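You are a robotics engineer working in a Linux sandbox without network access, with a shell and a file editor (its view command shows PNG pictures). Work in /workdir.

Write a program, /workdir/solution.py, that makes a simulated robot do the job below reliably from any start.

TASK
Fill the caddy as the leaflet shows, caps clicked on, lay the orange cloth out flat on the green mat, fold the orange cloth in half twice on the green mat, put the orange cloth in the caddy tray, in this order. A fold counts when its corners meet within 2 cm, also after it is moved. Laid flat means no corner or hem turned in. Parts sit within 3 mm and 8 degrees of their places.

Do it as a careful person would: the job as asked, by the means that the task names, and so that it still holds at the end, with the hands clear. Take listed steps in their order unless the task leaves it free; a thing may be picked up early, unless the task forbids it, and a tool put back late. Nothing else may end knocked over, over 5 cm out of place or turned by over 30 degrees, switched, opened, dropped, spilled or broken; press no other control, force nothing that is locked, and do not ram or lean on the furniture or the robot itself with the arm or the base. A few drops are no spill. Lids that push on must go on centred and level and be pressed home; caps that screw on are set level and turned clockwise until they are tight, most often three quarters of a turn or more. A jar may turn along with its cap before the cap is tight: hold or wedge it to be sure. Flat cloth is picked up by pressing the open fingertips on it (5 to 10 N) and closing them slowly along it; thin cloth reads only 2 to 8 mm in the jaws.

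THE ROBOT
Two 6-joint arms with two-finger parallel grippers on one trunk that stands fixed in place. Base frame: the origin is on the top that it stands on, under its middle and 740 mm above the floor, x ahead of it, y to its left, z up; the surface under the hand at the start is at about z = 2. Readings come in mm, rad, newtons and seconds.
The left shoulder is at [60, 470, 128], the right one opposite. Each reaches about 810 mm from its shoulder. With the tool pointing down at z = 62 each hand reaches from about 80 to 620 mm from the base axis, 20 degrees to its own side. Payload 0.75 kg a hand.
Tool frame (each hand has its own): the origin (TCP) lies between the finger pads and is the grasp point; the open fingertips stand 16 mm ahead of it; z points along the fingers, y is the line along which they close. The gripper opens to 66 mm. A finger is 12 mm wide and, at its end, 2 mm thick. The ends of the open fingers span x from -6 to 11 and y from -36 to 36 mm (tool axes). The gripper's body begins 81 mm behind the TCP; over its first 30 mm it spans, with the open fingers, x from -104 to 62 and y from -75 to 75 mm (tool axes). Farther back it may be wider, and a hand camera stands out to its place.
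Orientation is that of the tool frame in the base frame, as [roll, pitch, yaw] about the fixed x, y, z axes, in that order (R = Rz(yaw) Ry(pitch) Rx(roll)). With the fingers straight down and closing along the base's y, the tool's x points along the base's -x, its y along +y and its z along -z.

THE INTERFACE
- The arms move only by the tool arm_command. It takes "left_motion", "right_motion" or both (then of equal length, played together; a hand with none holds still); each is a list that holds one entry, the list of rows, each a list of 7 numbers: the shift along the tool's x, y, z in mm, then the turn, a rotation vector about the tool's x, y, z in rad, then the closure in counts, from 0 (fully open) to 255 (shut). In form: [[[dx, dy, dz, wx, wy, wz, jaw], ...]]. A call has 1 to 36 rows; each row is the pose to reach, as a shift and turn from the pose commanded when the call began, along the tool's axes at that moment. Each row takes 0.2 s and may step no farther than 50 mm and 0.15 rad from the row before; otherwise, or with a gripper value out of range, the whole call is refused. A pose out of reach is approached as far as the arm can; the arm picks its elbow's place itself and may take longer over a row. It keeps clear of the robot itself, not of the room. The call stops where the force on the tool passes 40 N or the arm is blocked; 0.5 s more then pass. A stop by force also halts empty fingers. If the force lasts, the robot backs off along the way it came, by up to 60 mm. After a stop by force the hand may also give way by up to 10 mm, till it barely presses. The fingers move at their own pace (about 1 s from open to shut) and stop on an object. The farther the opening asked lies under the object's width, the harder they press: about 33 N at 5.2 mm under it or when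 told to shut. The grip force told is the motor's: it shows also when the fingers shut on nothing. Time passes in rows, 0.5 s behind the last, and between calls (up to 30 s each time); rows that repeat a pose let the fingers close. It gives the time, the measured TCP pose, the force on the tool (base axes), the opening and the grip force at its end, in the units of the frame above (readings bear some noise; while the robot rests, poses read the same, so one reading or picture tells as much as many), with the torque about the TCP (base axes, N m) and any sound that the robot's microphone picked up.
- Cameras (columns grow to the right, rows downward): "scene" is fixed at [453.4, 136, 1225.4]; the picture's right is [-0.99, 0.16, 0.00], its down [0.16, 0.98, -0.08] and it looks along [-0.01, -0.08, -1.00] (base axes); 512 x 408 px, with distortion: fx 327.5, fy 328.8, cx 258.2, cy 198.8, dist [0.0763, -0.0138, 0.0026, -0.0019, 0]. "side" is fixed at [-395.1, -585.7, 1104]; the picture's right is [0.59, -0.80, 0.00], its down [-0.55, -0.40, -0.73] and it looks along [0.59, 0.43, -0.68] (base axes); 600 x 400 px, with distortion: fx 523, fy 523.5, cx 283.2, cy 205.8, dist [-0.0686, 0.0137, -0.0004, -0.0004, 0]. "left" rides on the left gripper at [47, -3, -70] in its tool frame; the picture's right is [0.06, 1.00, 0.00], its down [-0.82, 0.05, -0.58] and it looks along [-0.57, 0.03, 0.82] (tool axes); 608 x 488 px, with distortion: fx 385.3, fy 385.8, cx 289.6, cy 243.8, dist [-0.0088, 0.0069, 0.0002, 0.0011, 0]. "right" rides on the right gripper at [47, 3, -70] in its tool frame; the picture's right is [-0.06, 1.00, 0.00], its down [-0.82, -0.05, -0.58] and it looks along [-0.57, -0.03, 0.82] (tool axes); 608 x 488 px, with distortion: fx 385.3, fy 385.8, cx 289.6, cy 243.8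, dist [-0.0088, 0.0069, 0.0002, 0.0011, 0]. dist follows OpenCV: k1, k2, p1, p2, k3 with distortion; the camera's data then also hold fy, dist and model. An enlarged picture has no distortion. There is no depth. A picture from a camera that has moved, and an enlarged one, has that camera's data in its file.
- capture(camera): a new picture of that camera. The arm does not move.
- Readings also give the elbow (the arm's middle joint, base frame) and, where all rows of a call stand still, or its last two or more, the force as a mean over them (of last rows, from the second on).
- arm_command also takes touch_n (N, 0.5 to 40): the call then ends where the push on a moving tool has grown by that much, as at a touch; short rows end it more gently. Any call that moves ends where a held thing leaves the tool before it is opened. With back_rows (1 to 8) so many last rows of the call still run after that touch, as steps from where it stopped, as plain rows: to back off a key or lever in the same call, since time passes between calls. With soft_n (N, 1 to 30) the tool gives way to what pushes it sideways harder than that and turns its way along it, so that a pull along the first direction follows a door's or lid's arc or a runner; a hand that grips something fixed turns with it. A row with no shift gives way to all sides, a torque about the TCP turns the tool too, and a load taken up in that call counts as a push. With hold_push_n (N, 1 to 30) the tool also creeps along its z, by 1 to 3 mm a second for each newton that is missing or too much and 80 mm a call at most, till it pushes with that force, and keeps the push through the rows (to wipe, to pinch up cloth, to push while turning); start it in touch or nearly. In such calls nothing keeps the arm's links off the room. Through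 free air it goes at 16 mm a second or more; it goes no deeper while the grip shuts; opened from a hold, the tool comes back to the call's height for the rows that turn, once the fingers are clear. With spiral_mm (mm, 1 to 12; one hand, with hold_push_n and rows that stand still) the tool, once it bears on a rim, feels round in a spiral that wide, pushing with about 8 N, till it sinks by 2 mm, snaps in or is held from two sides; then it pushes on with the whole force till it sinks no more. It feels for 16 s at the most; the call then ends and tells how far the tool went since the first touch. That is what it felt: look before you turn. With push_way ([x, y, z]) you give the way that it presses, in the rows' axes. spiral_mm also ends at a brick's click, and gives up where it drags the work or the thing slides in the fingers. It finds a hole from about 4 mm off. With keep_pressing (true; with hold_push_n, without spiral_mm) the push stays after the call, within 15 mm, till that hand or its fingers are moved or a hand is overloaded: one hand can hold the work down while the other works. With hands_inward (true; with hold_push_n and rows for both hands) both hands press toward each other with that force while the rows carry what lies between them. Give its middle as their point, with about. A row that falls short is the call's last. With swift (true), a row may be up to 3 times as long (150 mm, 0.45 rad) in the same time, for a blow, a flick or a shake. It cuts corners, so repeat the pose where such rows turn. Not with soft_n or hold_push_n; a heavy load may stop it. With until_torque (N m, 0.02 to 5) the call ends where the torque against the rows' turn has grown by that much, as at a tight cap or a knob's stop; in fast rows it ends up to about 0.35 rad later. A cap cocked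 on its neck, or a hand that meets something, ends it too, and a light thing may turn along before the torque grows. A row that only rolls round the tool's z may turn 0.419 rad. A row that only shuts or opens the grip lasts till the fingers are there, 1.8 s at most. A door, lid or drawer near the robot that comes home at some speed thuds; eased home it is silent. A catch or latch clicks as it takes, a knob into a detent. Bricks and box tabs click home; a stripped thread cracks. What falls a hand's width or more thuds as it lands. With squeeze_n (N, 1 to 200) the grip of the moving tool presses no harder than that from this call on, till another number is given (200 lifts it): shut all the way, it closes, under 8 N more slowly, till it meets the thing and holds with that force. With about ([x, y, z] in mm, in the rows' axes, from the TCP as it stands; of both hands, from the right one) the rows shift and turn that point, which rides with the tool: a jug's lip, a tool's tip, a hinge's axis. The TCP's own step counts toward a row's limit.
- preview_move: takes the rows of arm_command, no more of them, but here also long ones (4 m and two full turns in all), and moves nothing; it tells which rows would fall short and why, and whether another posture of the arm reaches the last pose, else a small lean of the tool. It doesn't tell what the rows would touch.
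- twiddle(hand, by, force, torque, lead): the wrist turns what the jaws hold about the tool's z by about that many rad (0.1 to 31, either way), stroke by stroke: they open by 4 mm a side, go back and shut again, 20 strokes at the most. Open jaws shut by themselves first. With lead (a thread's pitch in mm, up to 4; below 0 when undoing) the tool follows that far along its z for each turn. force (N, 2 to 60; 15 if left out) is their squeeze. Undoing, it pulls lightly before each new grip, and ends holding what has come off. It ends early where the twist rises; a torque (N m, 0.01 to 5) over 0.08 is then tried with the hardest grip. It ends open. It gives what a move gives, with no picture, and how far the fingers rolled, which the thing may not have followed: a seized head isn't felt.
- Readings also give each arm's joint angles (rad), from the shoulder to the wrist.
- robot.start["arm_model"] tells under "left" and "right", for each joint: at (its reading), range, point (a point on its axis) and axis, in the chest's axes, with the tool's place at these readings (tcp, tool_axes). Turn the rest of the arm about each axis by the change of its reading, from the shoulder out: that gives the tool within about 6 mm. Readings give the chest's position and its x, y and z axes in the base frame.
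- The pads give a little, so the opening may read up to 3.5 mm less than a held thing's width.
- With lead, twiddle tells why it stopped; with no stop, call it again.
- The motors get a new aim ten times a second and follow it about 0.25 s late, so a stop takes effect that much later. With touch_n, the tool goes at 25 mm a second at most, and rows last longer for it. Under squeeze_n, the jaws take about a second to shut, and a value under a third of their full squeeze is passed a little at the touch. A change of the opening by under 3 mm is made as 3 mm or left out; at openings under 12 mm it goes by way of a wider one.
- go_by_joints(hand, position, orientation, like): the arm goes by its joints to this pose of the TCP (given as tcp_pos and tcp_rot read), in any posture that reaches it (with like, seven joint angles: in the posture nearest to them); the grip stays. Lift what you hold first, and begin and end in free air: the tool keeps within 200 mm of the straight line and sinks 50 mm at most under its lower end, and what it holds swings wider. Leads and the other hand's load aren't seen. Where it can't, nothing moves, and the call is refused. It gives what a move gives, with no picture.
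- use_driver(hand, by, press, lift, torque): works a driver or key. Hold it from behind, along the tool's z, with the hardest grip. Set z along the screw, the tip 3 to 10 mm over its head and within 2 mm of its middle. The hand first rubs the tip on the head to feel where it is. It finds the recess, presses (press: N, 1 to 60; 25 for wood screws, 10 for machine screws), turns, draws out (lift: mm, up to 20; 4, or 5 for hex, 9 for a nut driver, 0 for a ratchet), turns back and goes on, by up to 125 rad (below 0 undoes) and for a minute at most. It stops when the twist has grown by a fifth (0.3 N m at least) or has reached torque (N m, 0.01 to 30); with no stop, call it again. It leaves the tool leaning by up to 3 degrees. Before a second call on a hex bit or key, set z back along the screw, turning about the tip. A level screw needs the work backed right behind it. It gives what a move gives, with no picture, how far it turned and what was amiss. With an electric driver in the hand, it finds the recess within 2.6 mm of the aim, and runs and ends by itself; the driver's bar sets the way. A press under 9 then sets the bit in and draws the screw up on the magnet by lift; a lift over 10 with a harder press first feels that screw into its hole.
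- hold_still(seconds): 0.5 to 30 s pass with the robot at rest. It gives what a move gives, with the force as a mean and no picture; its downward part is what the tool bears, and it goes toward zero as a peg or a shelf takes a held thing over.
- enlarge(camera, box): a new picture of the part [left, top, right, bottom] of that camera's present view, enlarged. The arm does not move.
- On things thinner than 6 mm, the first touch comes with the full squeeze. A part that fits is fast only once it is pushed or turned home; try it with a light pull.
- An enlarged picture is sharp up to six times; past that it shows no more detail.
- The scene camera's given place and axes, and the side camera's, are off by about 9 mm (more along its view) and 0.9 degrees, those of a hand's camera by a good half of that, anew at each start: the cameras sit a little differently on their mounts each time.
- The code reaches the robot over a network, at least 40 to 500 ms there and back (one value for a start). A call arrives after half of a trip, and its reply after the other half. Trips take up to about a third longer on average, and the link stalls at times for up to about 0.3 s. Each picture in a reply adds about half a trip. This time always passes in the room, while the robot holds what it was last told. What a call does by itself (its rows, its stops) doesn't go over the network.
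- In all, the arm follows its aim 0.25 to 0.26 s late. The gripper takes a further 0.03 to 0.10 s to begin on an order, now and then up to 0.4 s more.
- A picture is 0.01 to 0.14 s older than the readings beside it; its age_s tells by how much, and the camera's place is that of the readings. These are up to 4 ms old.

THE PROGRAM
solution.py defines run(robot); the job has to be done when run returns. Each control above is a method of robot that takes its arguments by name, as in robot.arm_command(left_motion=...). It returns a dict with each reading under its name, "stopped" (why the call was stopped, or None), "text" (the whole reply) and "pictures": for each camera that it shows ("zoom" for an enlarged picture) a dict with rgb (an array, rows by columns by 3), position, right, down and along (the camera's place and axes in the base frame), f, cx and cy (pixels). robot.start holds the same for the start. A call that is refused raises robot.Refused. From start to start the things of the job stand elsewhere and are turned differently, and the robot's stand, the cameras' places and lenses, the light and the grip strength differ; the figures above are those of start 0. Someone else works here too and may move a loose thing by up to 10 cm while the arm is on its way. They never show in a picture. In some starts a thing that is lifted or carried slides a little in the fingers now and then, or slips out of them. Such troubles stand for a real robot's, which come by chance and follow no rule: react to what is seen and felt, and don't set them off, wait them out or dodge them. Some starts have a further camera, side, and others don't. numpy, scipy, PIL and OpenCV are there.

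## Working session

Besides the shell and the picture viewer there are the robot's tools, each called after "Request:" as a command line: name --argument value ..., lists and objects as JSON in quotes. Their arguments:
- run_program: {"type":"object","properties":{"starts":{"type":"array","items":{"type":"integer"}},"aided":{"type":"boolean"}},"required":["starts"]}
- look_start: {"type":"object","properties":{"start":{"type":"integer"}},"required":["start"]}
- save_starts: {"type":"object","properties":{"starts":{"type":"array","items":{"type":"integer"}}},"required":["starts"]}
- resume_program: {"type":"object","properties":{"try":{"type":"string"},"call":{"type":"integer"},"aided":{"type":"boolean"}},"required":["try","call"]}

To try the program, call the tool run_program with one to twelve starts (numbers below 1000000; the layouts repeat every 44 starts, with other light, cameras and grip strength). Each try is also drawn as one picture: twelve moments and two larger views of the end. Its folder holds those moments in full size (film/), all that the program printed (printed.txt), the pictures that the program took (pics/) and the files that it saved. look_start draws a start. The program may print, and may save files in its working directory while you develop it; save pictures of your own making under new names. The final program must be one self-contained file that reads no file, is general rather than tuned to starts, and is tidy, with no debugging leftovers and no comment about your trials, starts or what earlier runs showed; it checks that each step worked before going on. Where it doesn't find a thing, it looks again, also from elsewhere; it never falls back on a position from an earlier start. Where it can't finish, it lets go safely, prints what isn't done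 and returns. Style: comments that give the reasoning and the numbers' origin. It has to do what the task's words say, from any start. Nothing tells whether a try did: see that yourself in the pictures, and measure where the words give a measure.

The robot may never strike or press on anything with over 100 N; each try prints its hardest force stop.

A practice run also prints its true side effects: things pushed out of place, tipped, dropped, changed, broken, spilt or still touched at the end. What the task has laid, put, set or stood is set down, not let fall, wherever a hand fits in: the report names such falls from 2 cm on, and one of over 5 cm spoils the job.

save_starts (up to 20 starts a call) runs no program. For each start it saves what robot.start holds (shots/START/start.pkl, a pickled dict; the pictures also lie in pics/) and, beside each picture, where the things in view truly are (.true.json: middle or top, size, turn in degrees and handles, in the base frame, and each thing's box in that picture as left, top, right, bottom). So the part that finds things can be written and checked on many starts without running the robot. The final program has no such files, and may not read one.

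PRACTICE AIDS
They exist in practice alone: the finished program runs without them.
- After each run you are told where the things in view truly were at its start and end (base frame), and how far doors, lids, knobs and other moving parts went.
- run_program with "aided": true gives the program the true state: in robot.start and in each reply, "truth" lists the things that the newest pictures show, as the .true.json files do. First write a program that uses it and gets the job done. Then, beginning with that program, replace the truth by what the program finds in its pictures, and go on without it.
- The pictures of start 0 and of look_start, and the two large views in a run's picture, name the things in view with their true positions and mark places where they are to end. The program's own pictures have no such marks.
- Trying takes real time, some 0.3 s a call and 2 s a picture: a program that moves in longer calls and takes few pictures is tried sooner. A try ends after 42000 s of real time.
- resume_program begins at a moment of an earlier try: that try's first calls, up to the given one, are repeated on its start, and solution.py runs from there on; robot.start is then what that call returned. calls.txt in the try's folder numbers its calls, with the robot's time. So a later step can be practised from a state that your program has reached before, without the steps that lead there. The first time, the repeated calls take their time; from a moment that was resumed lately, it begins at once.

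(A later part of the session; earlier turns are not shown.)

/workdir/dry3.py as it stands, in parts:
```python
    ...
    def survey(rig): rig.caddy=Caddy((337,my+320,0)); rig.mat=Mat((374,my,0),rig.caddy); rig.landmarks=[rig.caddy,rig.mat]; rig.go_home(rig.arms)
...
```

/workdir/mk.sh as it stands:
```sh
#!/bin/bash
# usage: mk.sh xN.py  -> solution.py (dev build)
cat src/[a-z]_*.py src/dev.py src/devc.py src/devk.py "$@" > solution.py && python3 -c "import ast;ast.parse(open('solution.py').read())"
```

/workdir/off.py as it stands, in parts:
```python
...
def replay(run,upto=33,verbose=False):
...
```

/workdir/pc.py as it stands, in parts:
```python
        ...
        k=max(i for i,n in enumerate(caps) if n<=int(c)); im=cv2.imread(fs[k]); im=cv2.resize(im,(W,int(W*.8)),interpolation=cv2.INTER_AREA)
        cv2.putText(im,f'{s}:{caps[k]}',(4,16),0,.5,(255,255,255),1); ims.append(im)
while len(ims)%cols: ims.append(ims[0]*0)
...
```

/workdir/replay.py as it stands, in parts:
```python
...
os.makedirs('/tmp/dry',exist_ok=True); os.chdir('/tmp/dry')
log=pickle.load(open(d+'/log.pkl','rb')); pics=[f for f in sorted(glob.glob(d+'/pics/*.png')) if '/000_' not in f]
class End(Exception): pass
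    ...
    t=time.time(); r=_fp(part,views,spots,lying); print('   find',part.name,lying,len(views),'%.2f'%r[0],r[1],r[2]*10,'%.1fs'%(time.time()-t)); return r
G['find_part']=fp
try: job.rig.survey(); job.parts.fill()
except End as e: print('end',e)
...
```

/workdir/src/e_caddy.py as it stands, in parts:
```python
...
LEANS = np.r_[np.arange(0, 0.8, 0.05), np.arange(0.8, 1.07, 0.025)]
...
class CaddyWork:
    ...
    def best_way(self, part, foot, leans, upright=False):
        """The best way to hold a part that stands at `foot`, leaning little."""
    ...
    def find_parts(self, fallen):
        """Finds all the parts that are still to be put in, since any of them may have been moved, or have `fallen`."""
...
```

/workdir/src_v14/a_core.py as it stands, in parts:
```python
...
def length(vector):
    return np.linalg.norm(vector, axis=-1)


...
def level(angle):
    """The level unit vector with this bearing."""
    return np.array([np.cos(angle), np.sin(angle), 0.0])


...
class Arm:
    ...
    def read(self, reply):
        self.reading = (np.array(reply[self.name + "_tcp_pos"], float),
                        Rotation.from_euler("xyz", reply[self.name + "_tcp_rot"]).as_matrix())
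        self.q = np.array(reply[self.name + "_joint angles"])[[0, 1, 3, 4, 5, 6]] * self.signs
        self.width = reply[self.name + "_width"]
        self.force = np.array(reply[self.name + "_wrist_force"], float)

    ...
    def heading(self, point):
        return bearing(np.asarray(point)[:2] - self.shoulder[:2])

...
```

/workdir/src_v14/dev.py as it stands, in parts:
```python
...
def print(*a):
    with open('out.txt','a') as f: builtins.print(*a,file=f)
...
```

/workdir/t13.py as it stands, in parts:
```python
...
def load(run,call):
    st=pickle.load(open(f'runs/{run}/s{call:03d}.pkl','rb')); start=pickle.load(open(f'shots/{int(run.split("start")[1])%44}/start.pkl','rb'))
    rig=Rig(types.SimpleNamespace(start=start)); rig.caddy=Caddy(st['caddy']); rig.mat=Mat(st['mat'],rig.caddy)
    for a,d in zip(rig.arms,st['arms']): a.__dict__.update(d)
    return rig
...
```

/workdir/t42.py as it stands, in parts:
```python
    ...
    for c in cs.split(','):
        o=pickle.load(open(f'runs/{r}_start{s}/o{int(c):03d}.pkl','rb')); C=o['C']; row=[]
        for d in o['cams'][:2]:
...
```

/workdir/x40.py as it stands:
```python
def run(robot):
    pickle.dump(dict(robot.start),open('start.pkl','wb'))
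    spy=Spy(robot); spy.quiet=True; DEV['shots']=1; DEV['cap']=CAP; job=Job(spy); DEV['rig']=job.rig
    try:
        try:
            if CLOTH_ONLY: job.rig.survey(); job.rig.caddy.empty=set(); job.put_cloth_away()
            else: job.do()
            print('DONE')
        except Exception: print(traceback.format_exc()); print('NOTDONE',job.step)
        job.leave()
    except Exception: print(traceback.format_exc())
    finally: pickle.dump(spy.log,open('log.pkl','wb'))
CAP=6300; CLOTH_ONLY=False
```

```bash
cd /workdir && timeout 300 python3 dry3.py 36 q 2>&1 | grep -v "^ \|^$" | cut -c1-200 | head; cat > t70.py <<'E'
exec(open('/workdir/replay.py').read().split("try: job.rig.survey()")[0].replace("G['find_part']=fp",""))
job.rig.survey(); B=job.parts; B.find_parts(False); arm=B.arm
print('errors',(arm.errors*100).round(1))
for p in B.parts: print(p.name,p.foot,'r %.0f'%length((p.foot-arm.shoulder)[:2]))
pot=B.parts[1]
def tr(tag):
    print(tag,[ (lambda w: w and ('%.2f/%.1f'%(w.lean,w.gap)))(B.best_way(pot,pot.foot-sh*level(arm.heading(pot.foot)),LEANS)) for sh in (0,3,6)])
tr('all')
for p in B.parts:
    if p is not pot: f=p.foot; p.foot=None; tr('without '+p.name); p.foot=f
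E
timeout 500 python3 t70.py 065_start80 2>&1 | grep -v sight | cut -c1-200 | tail -20
```

```text
Traceback (most recent call last):
Trouble: the hand cannot get at the putty pot
Traceback (most recent call last):
AttributeError: 'Camera' object has no attribute 'fingers'
Traceback (most recent call last):
KeyError: 'part'
36  4s
#39 t=54.4 found None [('spr', 1.4), ('put', 2.0), ('swa', 1.4), ('tea', 2.1), ('pur', 1.3), ('bla', 1.5), ('bru', 1.0)]
errors [  -0.6   -0.4   -0.6   -0.4   -0.     3.4   -0.3   -0.3   -0.7   -2.5 -113.1   35.8  -93.1   -0.2    1.   426.1  308.1  141.2   -0.1    0.3    0. ]
spray [617.9 158.3   0. ] r 639
putty pot [688.   82.5  -0. ] r 738
swab tube [584. 269.  -0.] r 561
teal cap [546.5 394.9  -0. ] r 492
purple cap [619.   91.4  -0. ] r 675
black cap [514.8 207.7  -0. ] r 525
brush [696.1 199.2   0. ] r 691
all [None, None, None]
without spray ['0.85/18.1', '0.83/16.7', '0.83/14.8']
without swab tube [None, None, None]
without teal cap [None, None, None]
without purple cap [None, None, None]
without black cap [None, None, None]
without brush [None, None, None]
```

```bash
cd /workdir && ./mk.sh x40.py && timeout 560 python3 dry3.py all q 2>&1 | grep -v "^ \|^$\|Traceback\|fingers" | cut -c1-130 | head -60
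```

```text
0 spr.0/36>.0/20 put.5/44 put.0/37>.0/8 swa.2/28>.2/20 tea.2/12>.2/35 pur.2/49>.2/13 bla.3/21>.3/49 bru.0/41>.0/13 3s
1 spr.2/16>.2/20 put.0/22>.0/8 swa.3/13>.3/20 tea.5/12 tea.0/33>.0/34 pur.2/17>.2/8 bla.0/10>.0/49 bru.0/35>.0/13 3s
2 spr.3/10>.3/20 put.5/11 put.0/37>.0/8 swa.0/17>.0/20 tea.8/21 tea.0/33>.0/34 pur.0/32>.0/12 bla.0/31>.0/49 bru.4/14>.4/10 6s
3 spr.4/15>.4/20 put.0/24>.0/8 swa.0/21>.0/20 tea.5/10 tea.0/33>.0/34 pur.6/40 pur.0/30>.0/12 bla.7/11 bla.0/33>.0/49 bru.0/21>.0/
4 spr.2/37>.2/20 put.4/13>.4/8 swa.0/13>.0/20 tea1.1/9 tea.0/33>.0/34 pur.5/13 pur.0/30>.0/12 bla.7/18 bla.0/33>.0/49 bru.0/55>.0/
5 spr.8/11 spr.0/44>.0/20 put.0/17>.0/8 swa.0/30>.0/20 tea.2/5>.2/35 pur.4/33>.4/12 bla.6/36 bla.0/33>.0/49 bru.1/67>.1/14 10s
6 spr.3/13>.3/20 put.3/12>.3/8 swa.1/10>.1/20 tea.1/11>.1/35 pur.0/23>.0/12 bla.0/14>.0/49 bru.0/51>.0/13 3s
7 spr.0/38>.0/20 put.7/47 put.0/37>.0/8 swa.0/24>.0/20 tea.7/10 tea.0/33>.0/34 pur.0/12>.0/12 bla.0/31>.0/49 bru.2/49>.2/11 4s
8 spr.2/29>.2/20 put.5/17 put.0/37>.0/8 swa.1/34>.1/20 tea.0/12>.0/34 pur.5/11 pur.0/30>.0/12 bla.5/14 bla.0/33>.0/49 bru.0/10>.0/
9 spr.1/69>.1/20 put.0/13>.0/8 swa.4/20>.4/20 tea.0/16>.0/34 pur.8/18 pur.0/30>.0/12 bla.2/10>.2/49 bru.0/32>.0/13 3s
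10 spr.4/11>.4/20 put1.0/17 put.0/39>.0/8 swa.0/10>.0/20 tea.0/27>.0/35 pur.1/25>.1/12 bla.0/14>.0/49 bru.4/55>.4/12 4s
11 spr.1/27>.1/20 put.2/49>.2/7 swa.7/27 swa.0/48>.0/20 tea.0/10>.0/34 pur.0/24>.0/12 bla.0/10>.0/49 bru.7/14 bru.0/43>.0/13 3s
12 spr.2/25>.2/20 put.0/23>.0/8 swa.4/13>.4/20 tea.9/17 tea.0/33>.0/34 pur.5/15 pur.0/30>.0/12 bla.0/16>.0/49 bru.0/77>.0/13 4s
13 spr.6/10 spr.0/44>.0/20 put.4/56>.4/8 swa.0/31>.0/20 tea.0/10>.0/34 pur.0/16>.0/12 bla.0/11>.0/49 bru.1/60>.1/14 3s
14 spr.0/18>.0/20 put.4/13>.4/8 swa.8/13 swa.0/48>.0/20 tea.9/14 tea.0/33>.0/34 pur.0/53>.0/12 bla.4/31>.4/49 bru.0/32>.0/13 8s
15 spr.4/38>.4/20 put.1/18>.1/8 swa.0/12>.0/20 tea.4/12>.4/35 pur.2/61>.2/13 bla.0/41>.0/49 bru.0/13>.0/13 2s
16 spr.0/31>.0/20 put.7/5 put.0/37>.0/8 swa.4/54>.4/20 tea.0/27>.0/34 pur.0/22>.0/12 bla.7/5 bla.0/33>.0/49 bru.2/43>.2/11 5s
17 spr.4/16>.4/20 put.0/23>.0/8 swa.5/13 swa.0/48>.0/20 tea.9/14 tea.0/33>.0/34 pur.0/47>.0/12 bla.0/20>.0/49 bru.2/29>.2/11 3s
18 spr.2/16>.2/20 put.7/41 put.0/37>.0/8 swa.0/16>.0/20 tea.2/27>.2/35 pur.1/27>.1/10 bla.0/10>.0/49 bru.5/23 bru.0/43>.0/13 3s
19 spr.6/10 spr.0/44>.0/20 put.2/9>.2/7 swa.0/16>.0/20 tea.0/9>.0/34 pur.5/9 pur.0/30>.0/12 bla.8/16 bla.0/33>.0/49 bru.0/63>.0/13
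20 spr.2/23>.2/20 put.3/13>.3/8 swa.0/24>.0/20 tea.0/31>.0/34 pur.7/27 pur.0/30>.0/12 bla.0/11>.0/49 bru.0/49>.0/13 3s
21 spr.2/16>.2/20 put.0/34>.0/8 swa.0/30>.0/20 tea1.1/9 tea.0/33>.0/34 pur.0/21>.0/12 bla.6/12 bla.0/33>.0/49 bru.2/52>.2/10 3s
22 spr.0/35>.0/20 put.0/24>.0/8 swa.8/33 swa.0/48>.0/20 tea.5/9 tea.0/33>.0/34 pur.0/17>.0/12 bla.4/47>.4/49 bru.6/14 bru.0/43>.0/
23 spr.7/12 spr.0/44>.0/20 put.6/11 put.0/37>.0/8 swa.8/20 swa.0/48>.0/20 tea.0/26>.0/34 pur.1/59>.1/11 bla.0/10>.0/49 bru.0/12>.0
24 spr.2/36>.2/20 put.0/40>.0/8 swa.4/10>.4/20 tea1.1/8 tea.0/33>.0/34 pur.6/36 pur.0/30>.0/12 bla.0/11>.0/49 bru.2/44>.2/11 6s
25 spr.0/16>.0/20 put.6/27 put.0/37>.0/8 swa.0/66>.0/20 tea.2/20>.2/35 pur.7/10 pur.0/30>.0/12 bla.8/5 bla.0/33>.0/49 bru.2/66>.2/
26 spr.3/11>.3/20 put.9/4 put.0/39>.0/8 swa.6/69 swa.1/49>.1/20 tea.0/10>.0/35 pur.0/30>.0/14 bla.2/11>.2/49 bru.1/46>.1/11 3s
27 spr.6/11 spr.0/44>.0/20 put.4/69>.4/8 swa.1/26>.1/20 tea.0/25>.0/34 pur.2/12>.2/8 bla.1/50>.1/49 bru.0/13>.0/13 6s
28 spr.0/21>.0/20 put.0/18>.0/8 swa.0/48>.0/20 tea.1/25>.1/35 pur.4/11>.4/12 bla.4/31>.4/49 bru.0/49>.0/13 2s
29 spr.0/30>.0/20 put.1/40>.1/8 swa.1/40>.1/20 tea.0/49>.0/34 pur.7/8 pur.0/30>.0/12 bla.9/9 bla.0/33>.0/49 bru.3/25>.3/10 4s
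30 spr.0/42>.0/20 put.2/31>.2/8 swa.5/11 swa.0/48>.0/20 tea.0/46>.0/34 pur.4/12>.4/12 bla.3/53>.3/49 bru.8/16 bru.0/43>.0/13 3s
31 spr.0/9>.0/20 put.5/36 put.0/37>.0/8 swa.1/23>.1/20 tea.0/32>.0/34 pur.0/20>.0/12 bla.5/12 bla.0/33>.0/49 bru.0/48>.0/13 4s
32 spr.5/71 spr.0/44>.0/20 put.0/9>.0/8 swa.0/11>.0/20 tea.4/12>.4/35 pur.0/12>.0/12 bla.2/61>.2/49 bru.0/30>.0/13 4s
33 spr.5/11 spr.1/45>.1/20 put.7/49 put.0/39>.0/8 swa.0/26>.0/20 tea.0/18>.0/35 pur.2/8>.2/19 bla.0/23>.0/49 bru.2/56>.2/13 3s
34 spr.0/38>.0/20 put.0/36>.0/8 swa.0/16>.0/20 tea.5/11 tea.0/33>.0/34 pur.5/45 pur.0/30>.0/12 bla.1/22>.1/49 bru.2/53>.2/11 3s
35 spr.0/13>.0/20 put.0/49>.0/8 swa.2/10>.2/20 tea.0/35>.0/35 pur.1/17>.1/9 bla.2/12>.2/44 bru.0/22>.0/14 2s
36 spr.4/32>.4/20 put.8/18 put.0/37>.0/8 swa.1/58>.1/20 tea.0/42>.0/34 pur.5/49 pur.0/30>.0/12 bla.0/15>.0/49 bru.6/9 bru.0/43>.0/
37 spr.1/15>.1/20 put.2/34>.2/7 swa.5/10 swa.0/48>.0/20 tea.2/6>.2/35 pur.6/40 pur.0/30>.0/12 bla.0/33>.0/49 bru.1/58>.1/10 7s
38 spr.6/28 spr.2/47>.2/20 put.1/25>.1/8 swa.0/19>.0/20 tea.7/11 tea.1/24>.1/35 pur.6/11 pur.1/24>.1/11 bla.8/23 bla.1/24>.1/49 br
39 spr.5/11 spr.0/44>.0/20 put.5/12 put.0/37>.0/8 swa.6/37 swa.0/48>.0/20 tea.6/43 tea.0/33>.0/34 pur.1/23>.1/10 bla.0/41>.0/49 br
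40 spr.0/21>.0/20 put1.0/10 put.0/37>.0/8 swa.2/42>.2/20 tea.6/14 tea.0/33>.0/34 pur.0/30>.0/12 bla.5/28 bla.0/33>.0/49 bru.4/32>.
41 spr.2/11>.2/20 put.0/29>.0/8 swa.5/5 swa.0/48>.0/20 tea.0/24>.0/34 pur.9/11 pur.0/30>.0/12 bla.2/19>.2/49 bru.2/31>.2/10 4s
42 spr.0/31>.0/20 put.3/44>.3/8 swa.0/35>.0/20 tea.0/12>.0/34 pur.0/47>.0/12 bla.6/24 bla.0/33>.0/49 bru.0/33>.0/13 3s
43 spr.0/39>.0/20 put.2/20>.2/8 swa.2/47>.2/20 tea.0/30>.0/34 pur.5/9 pur.0/30>.0/12 bla.2/14>.2/49 bru.4/18>.4/10 3s
```

```bash
cd /workdir; ls -d runs/* | awk -F'[/_]' '{print $2}' | uniq -c | tail -32 | tr '\n' ' '; head -5 runs/065_start94/calls.txt; sed -n 262,290p runs/065_start94/calls.txt | cut -c1-100
```

```text
      4 034       4 035       8 036       1 037       1 038       1 039       1 040       1 041       1 042       1 043       1 044       1 045       1 046       8 047       1 048       1 049      10 050       8 051       4 052       8 053      12 054      12 055      12 056       1 057       1 058       1 059       1 060      12 061      12 062      12 063      12 064      12 065 1 0.8 s arm_command
2 1.6 s go_by_joints
3 2.4 s go_by_joints
4 5.0 s arm_command
5 5.1 s capture
262 398.6 s arm_command
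263 399.4 s arm_command
264 400.2 s arm_command
265 400.3 s capture
266 400.4 s capture
267 402.3 s arm_command
268 402.4 s capture
269 403.8 s arm_command
270 403.9 s capture
271 405.8 s arm_command
272 405.9 s capture
273 406.9 s go_by_joints
274 407.7 s go_by_joints
275 410.5 s arm_command
276 410.6 s capture
277 410.9 s capture
278 413.4 s arm_command
279 413.5 s capture
280 417.5 s arm_command
281 419.7 s arm_command
282 419.8 s capture
283 421.1 s arm_command
284 422.0 s arm_command
285 422.8 s arm_command
286 424.0 s arm_command
287 425.2 s arm_command
288 425.3 s capture
289 427.1 s arm_command
290 427.2 s capture
```

```bash
cd /workdir && ls runs/065_start83/film; cat > pz.py <<'E'
# pz.py COLS run:start:call,... : crops of the orange area from the program's pictures
import sys,glob,pickle,cv2,numpy as np
cols=int(sys.argv[1]); ims=[]
for a in sys.argv[2:]:
    r,s,cs=a.split(':'); d=f'runs/{r}_start{s}'; log=pickle.load(open(d+'/log.pkl','rb'))
    caps=[i+1 for i,l in enumerate(log) if l['call'] in('capture','enlarge')]
    fs=[f for f in sorted(glob.glob(d+'/pics/*.png'),key=lambda f:int(f.split('/')[-1].split('_')[0])) if not f.split('/')[-1].startswith('000')]
    for c in cs.split(','):
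        k=max(i for i,n in enumerate(caps) if n<=int(c)); im=cv2.imread(fs[k]); f=im.astype(float)
        m=((f[...,2]>1.3*f[...,1])&(f[...,1]>1.3*f[...,0])&(f[...,2]>70)).astype(np.uint8); n,l,st,_=cv2.connectedComponentsWithStats(m); x,y,w,h,_=st[1+np.argmax(st[1:,4])]
        S=max(w,h)+16; cr=cv2.getRectSubPix(im,(int(S),int(S)),(x+w/2,y+h/2)); cr=cv2.resize(cr,(400,400),interpolation=cv2.INTER_CUBIC)
        cv2.putText(cr,f'{s}:{caps[k]}',(4,16),0,.5,(255,255,255),1); ims.append(cr)
while len(ims)%cols: ims.append(ims[0]*0)
cv2.imwrite('v/a.png',np.vstack([np.hstack(ims[i:i+cols]) for i in range(0,len(ims),cols)]))
E
python3 pz.py 4 065:83:315,317,340,342 065:94:275,277,302,304 065:80:300,302,327,329
```

```text
00_0s.png
01_23s.png
02_48s.png
03_74s.png
04_106s.png
05_140s.png
06_174s.png
07_216s.png
08_268s.png
09_332s.png
10_414s.png
11_494s.png
```

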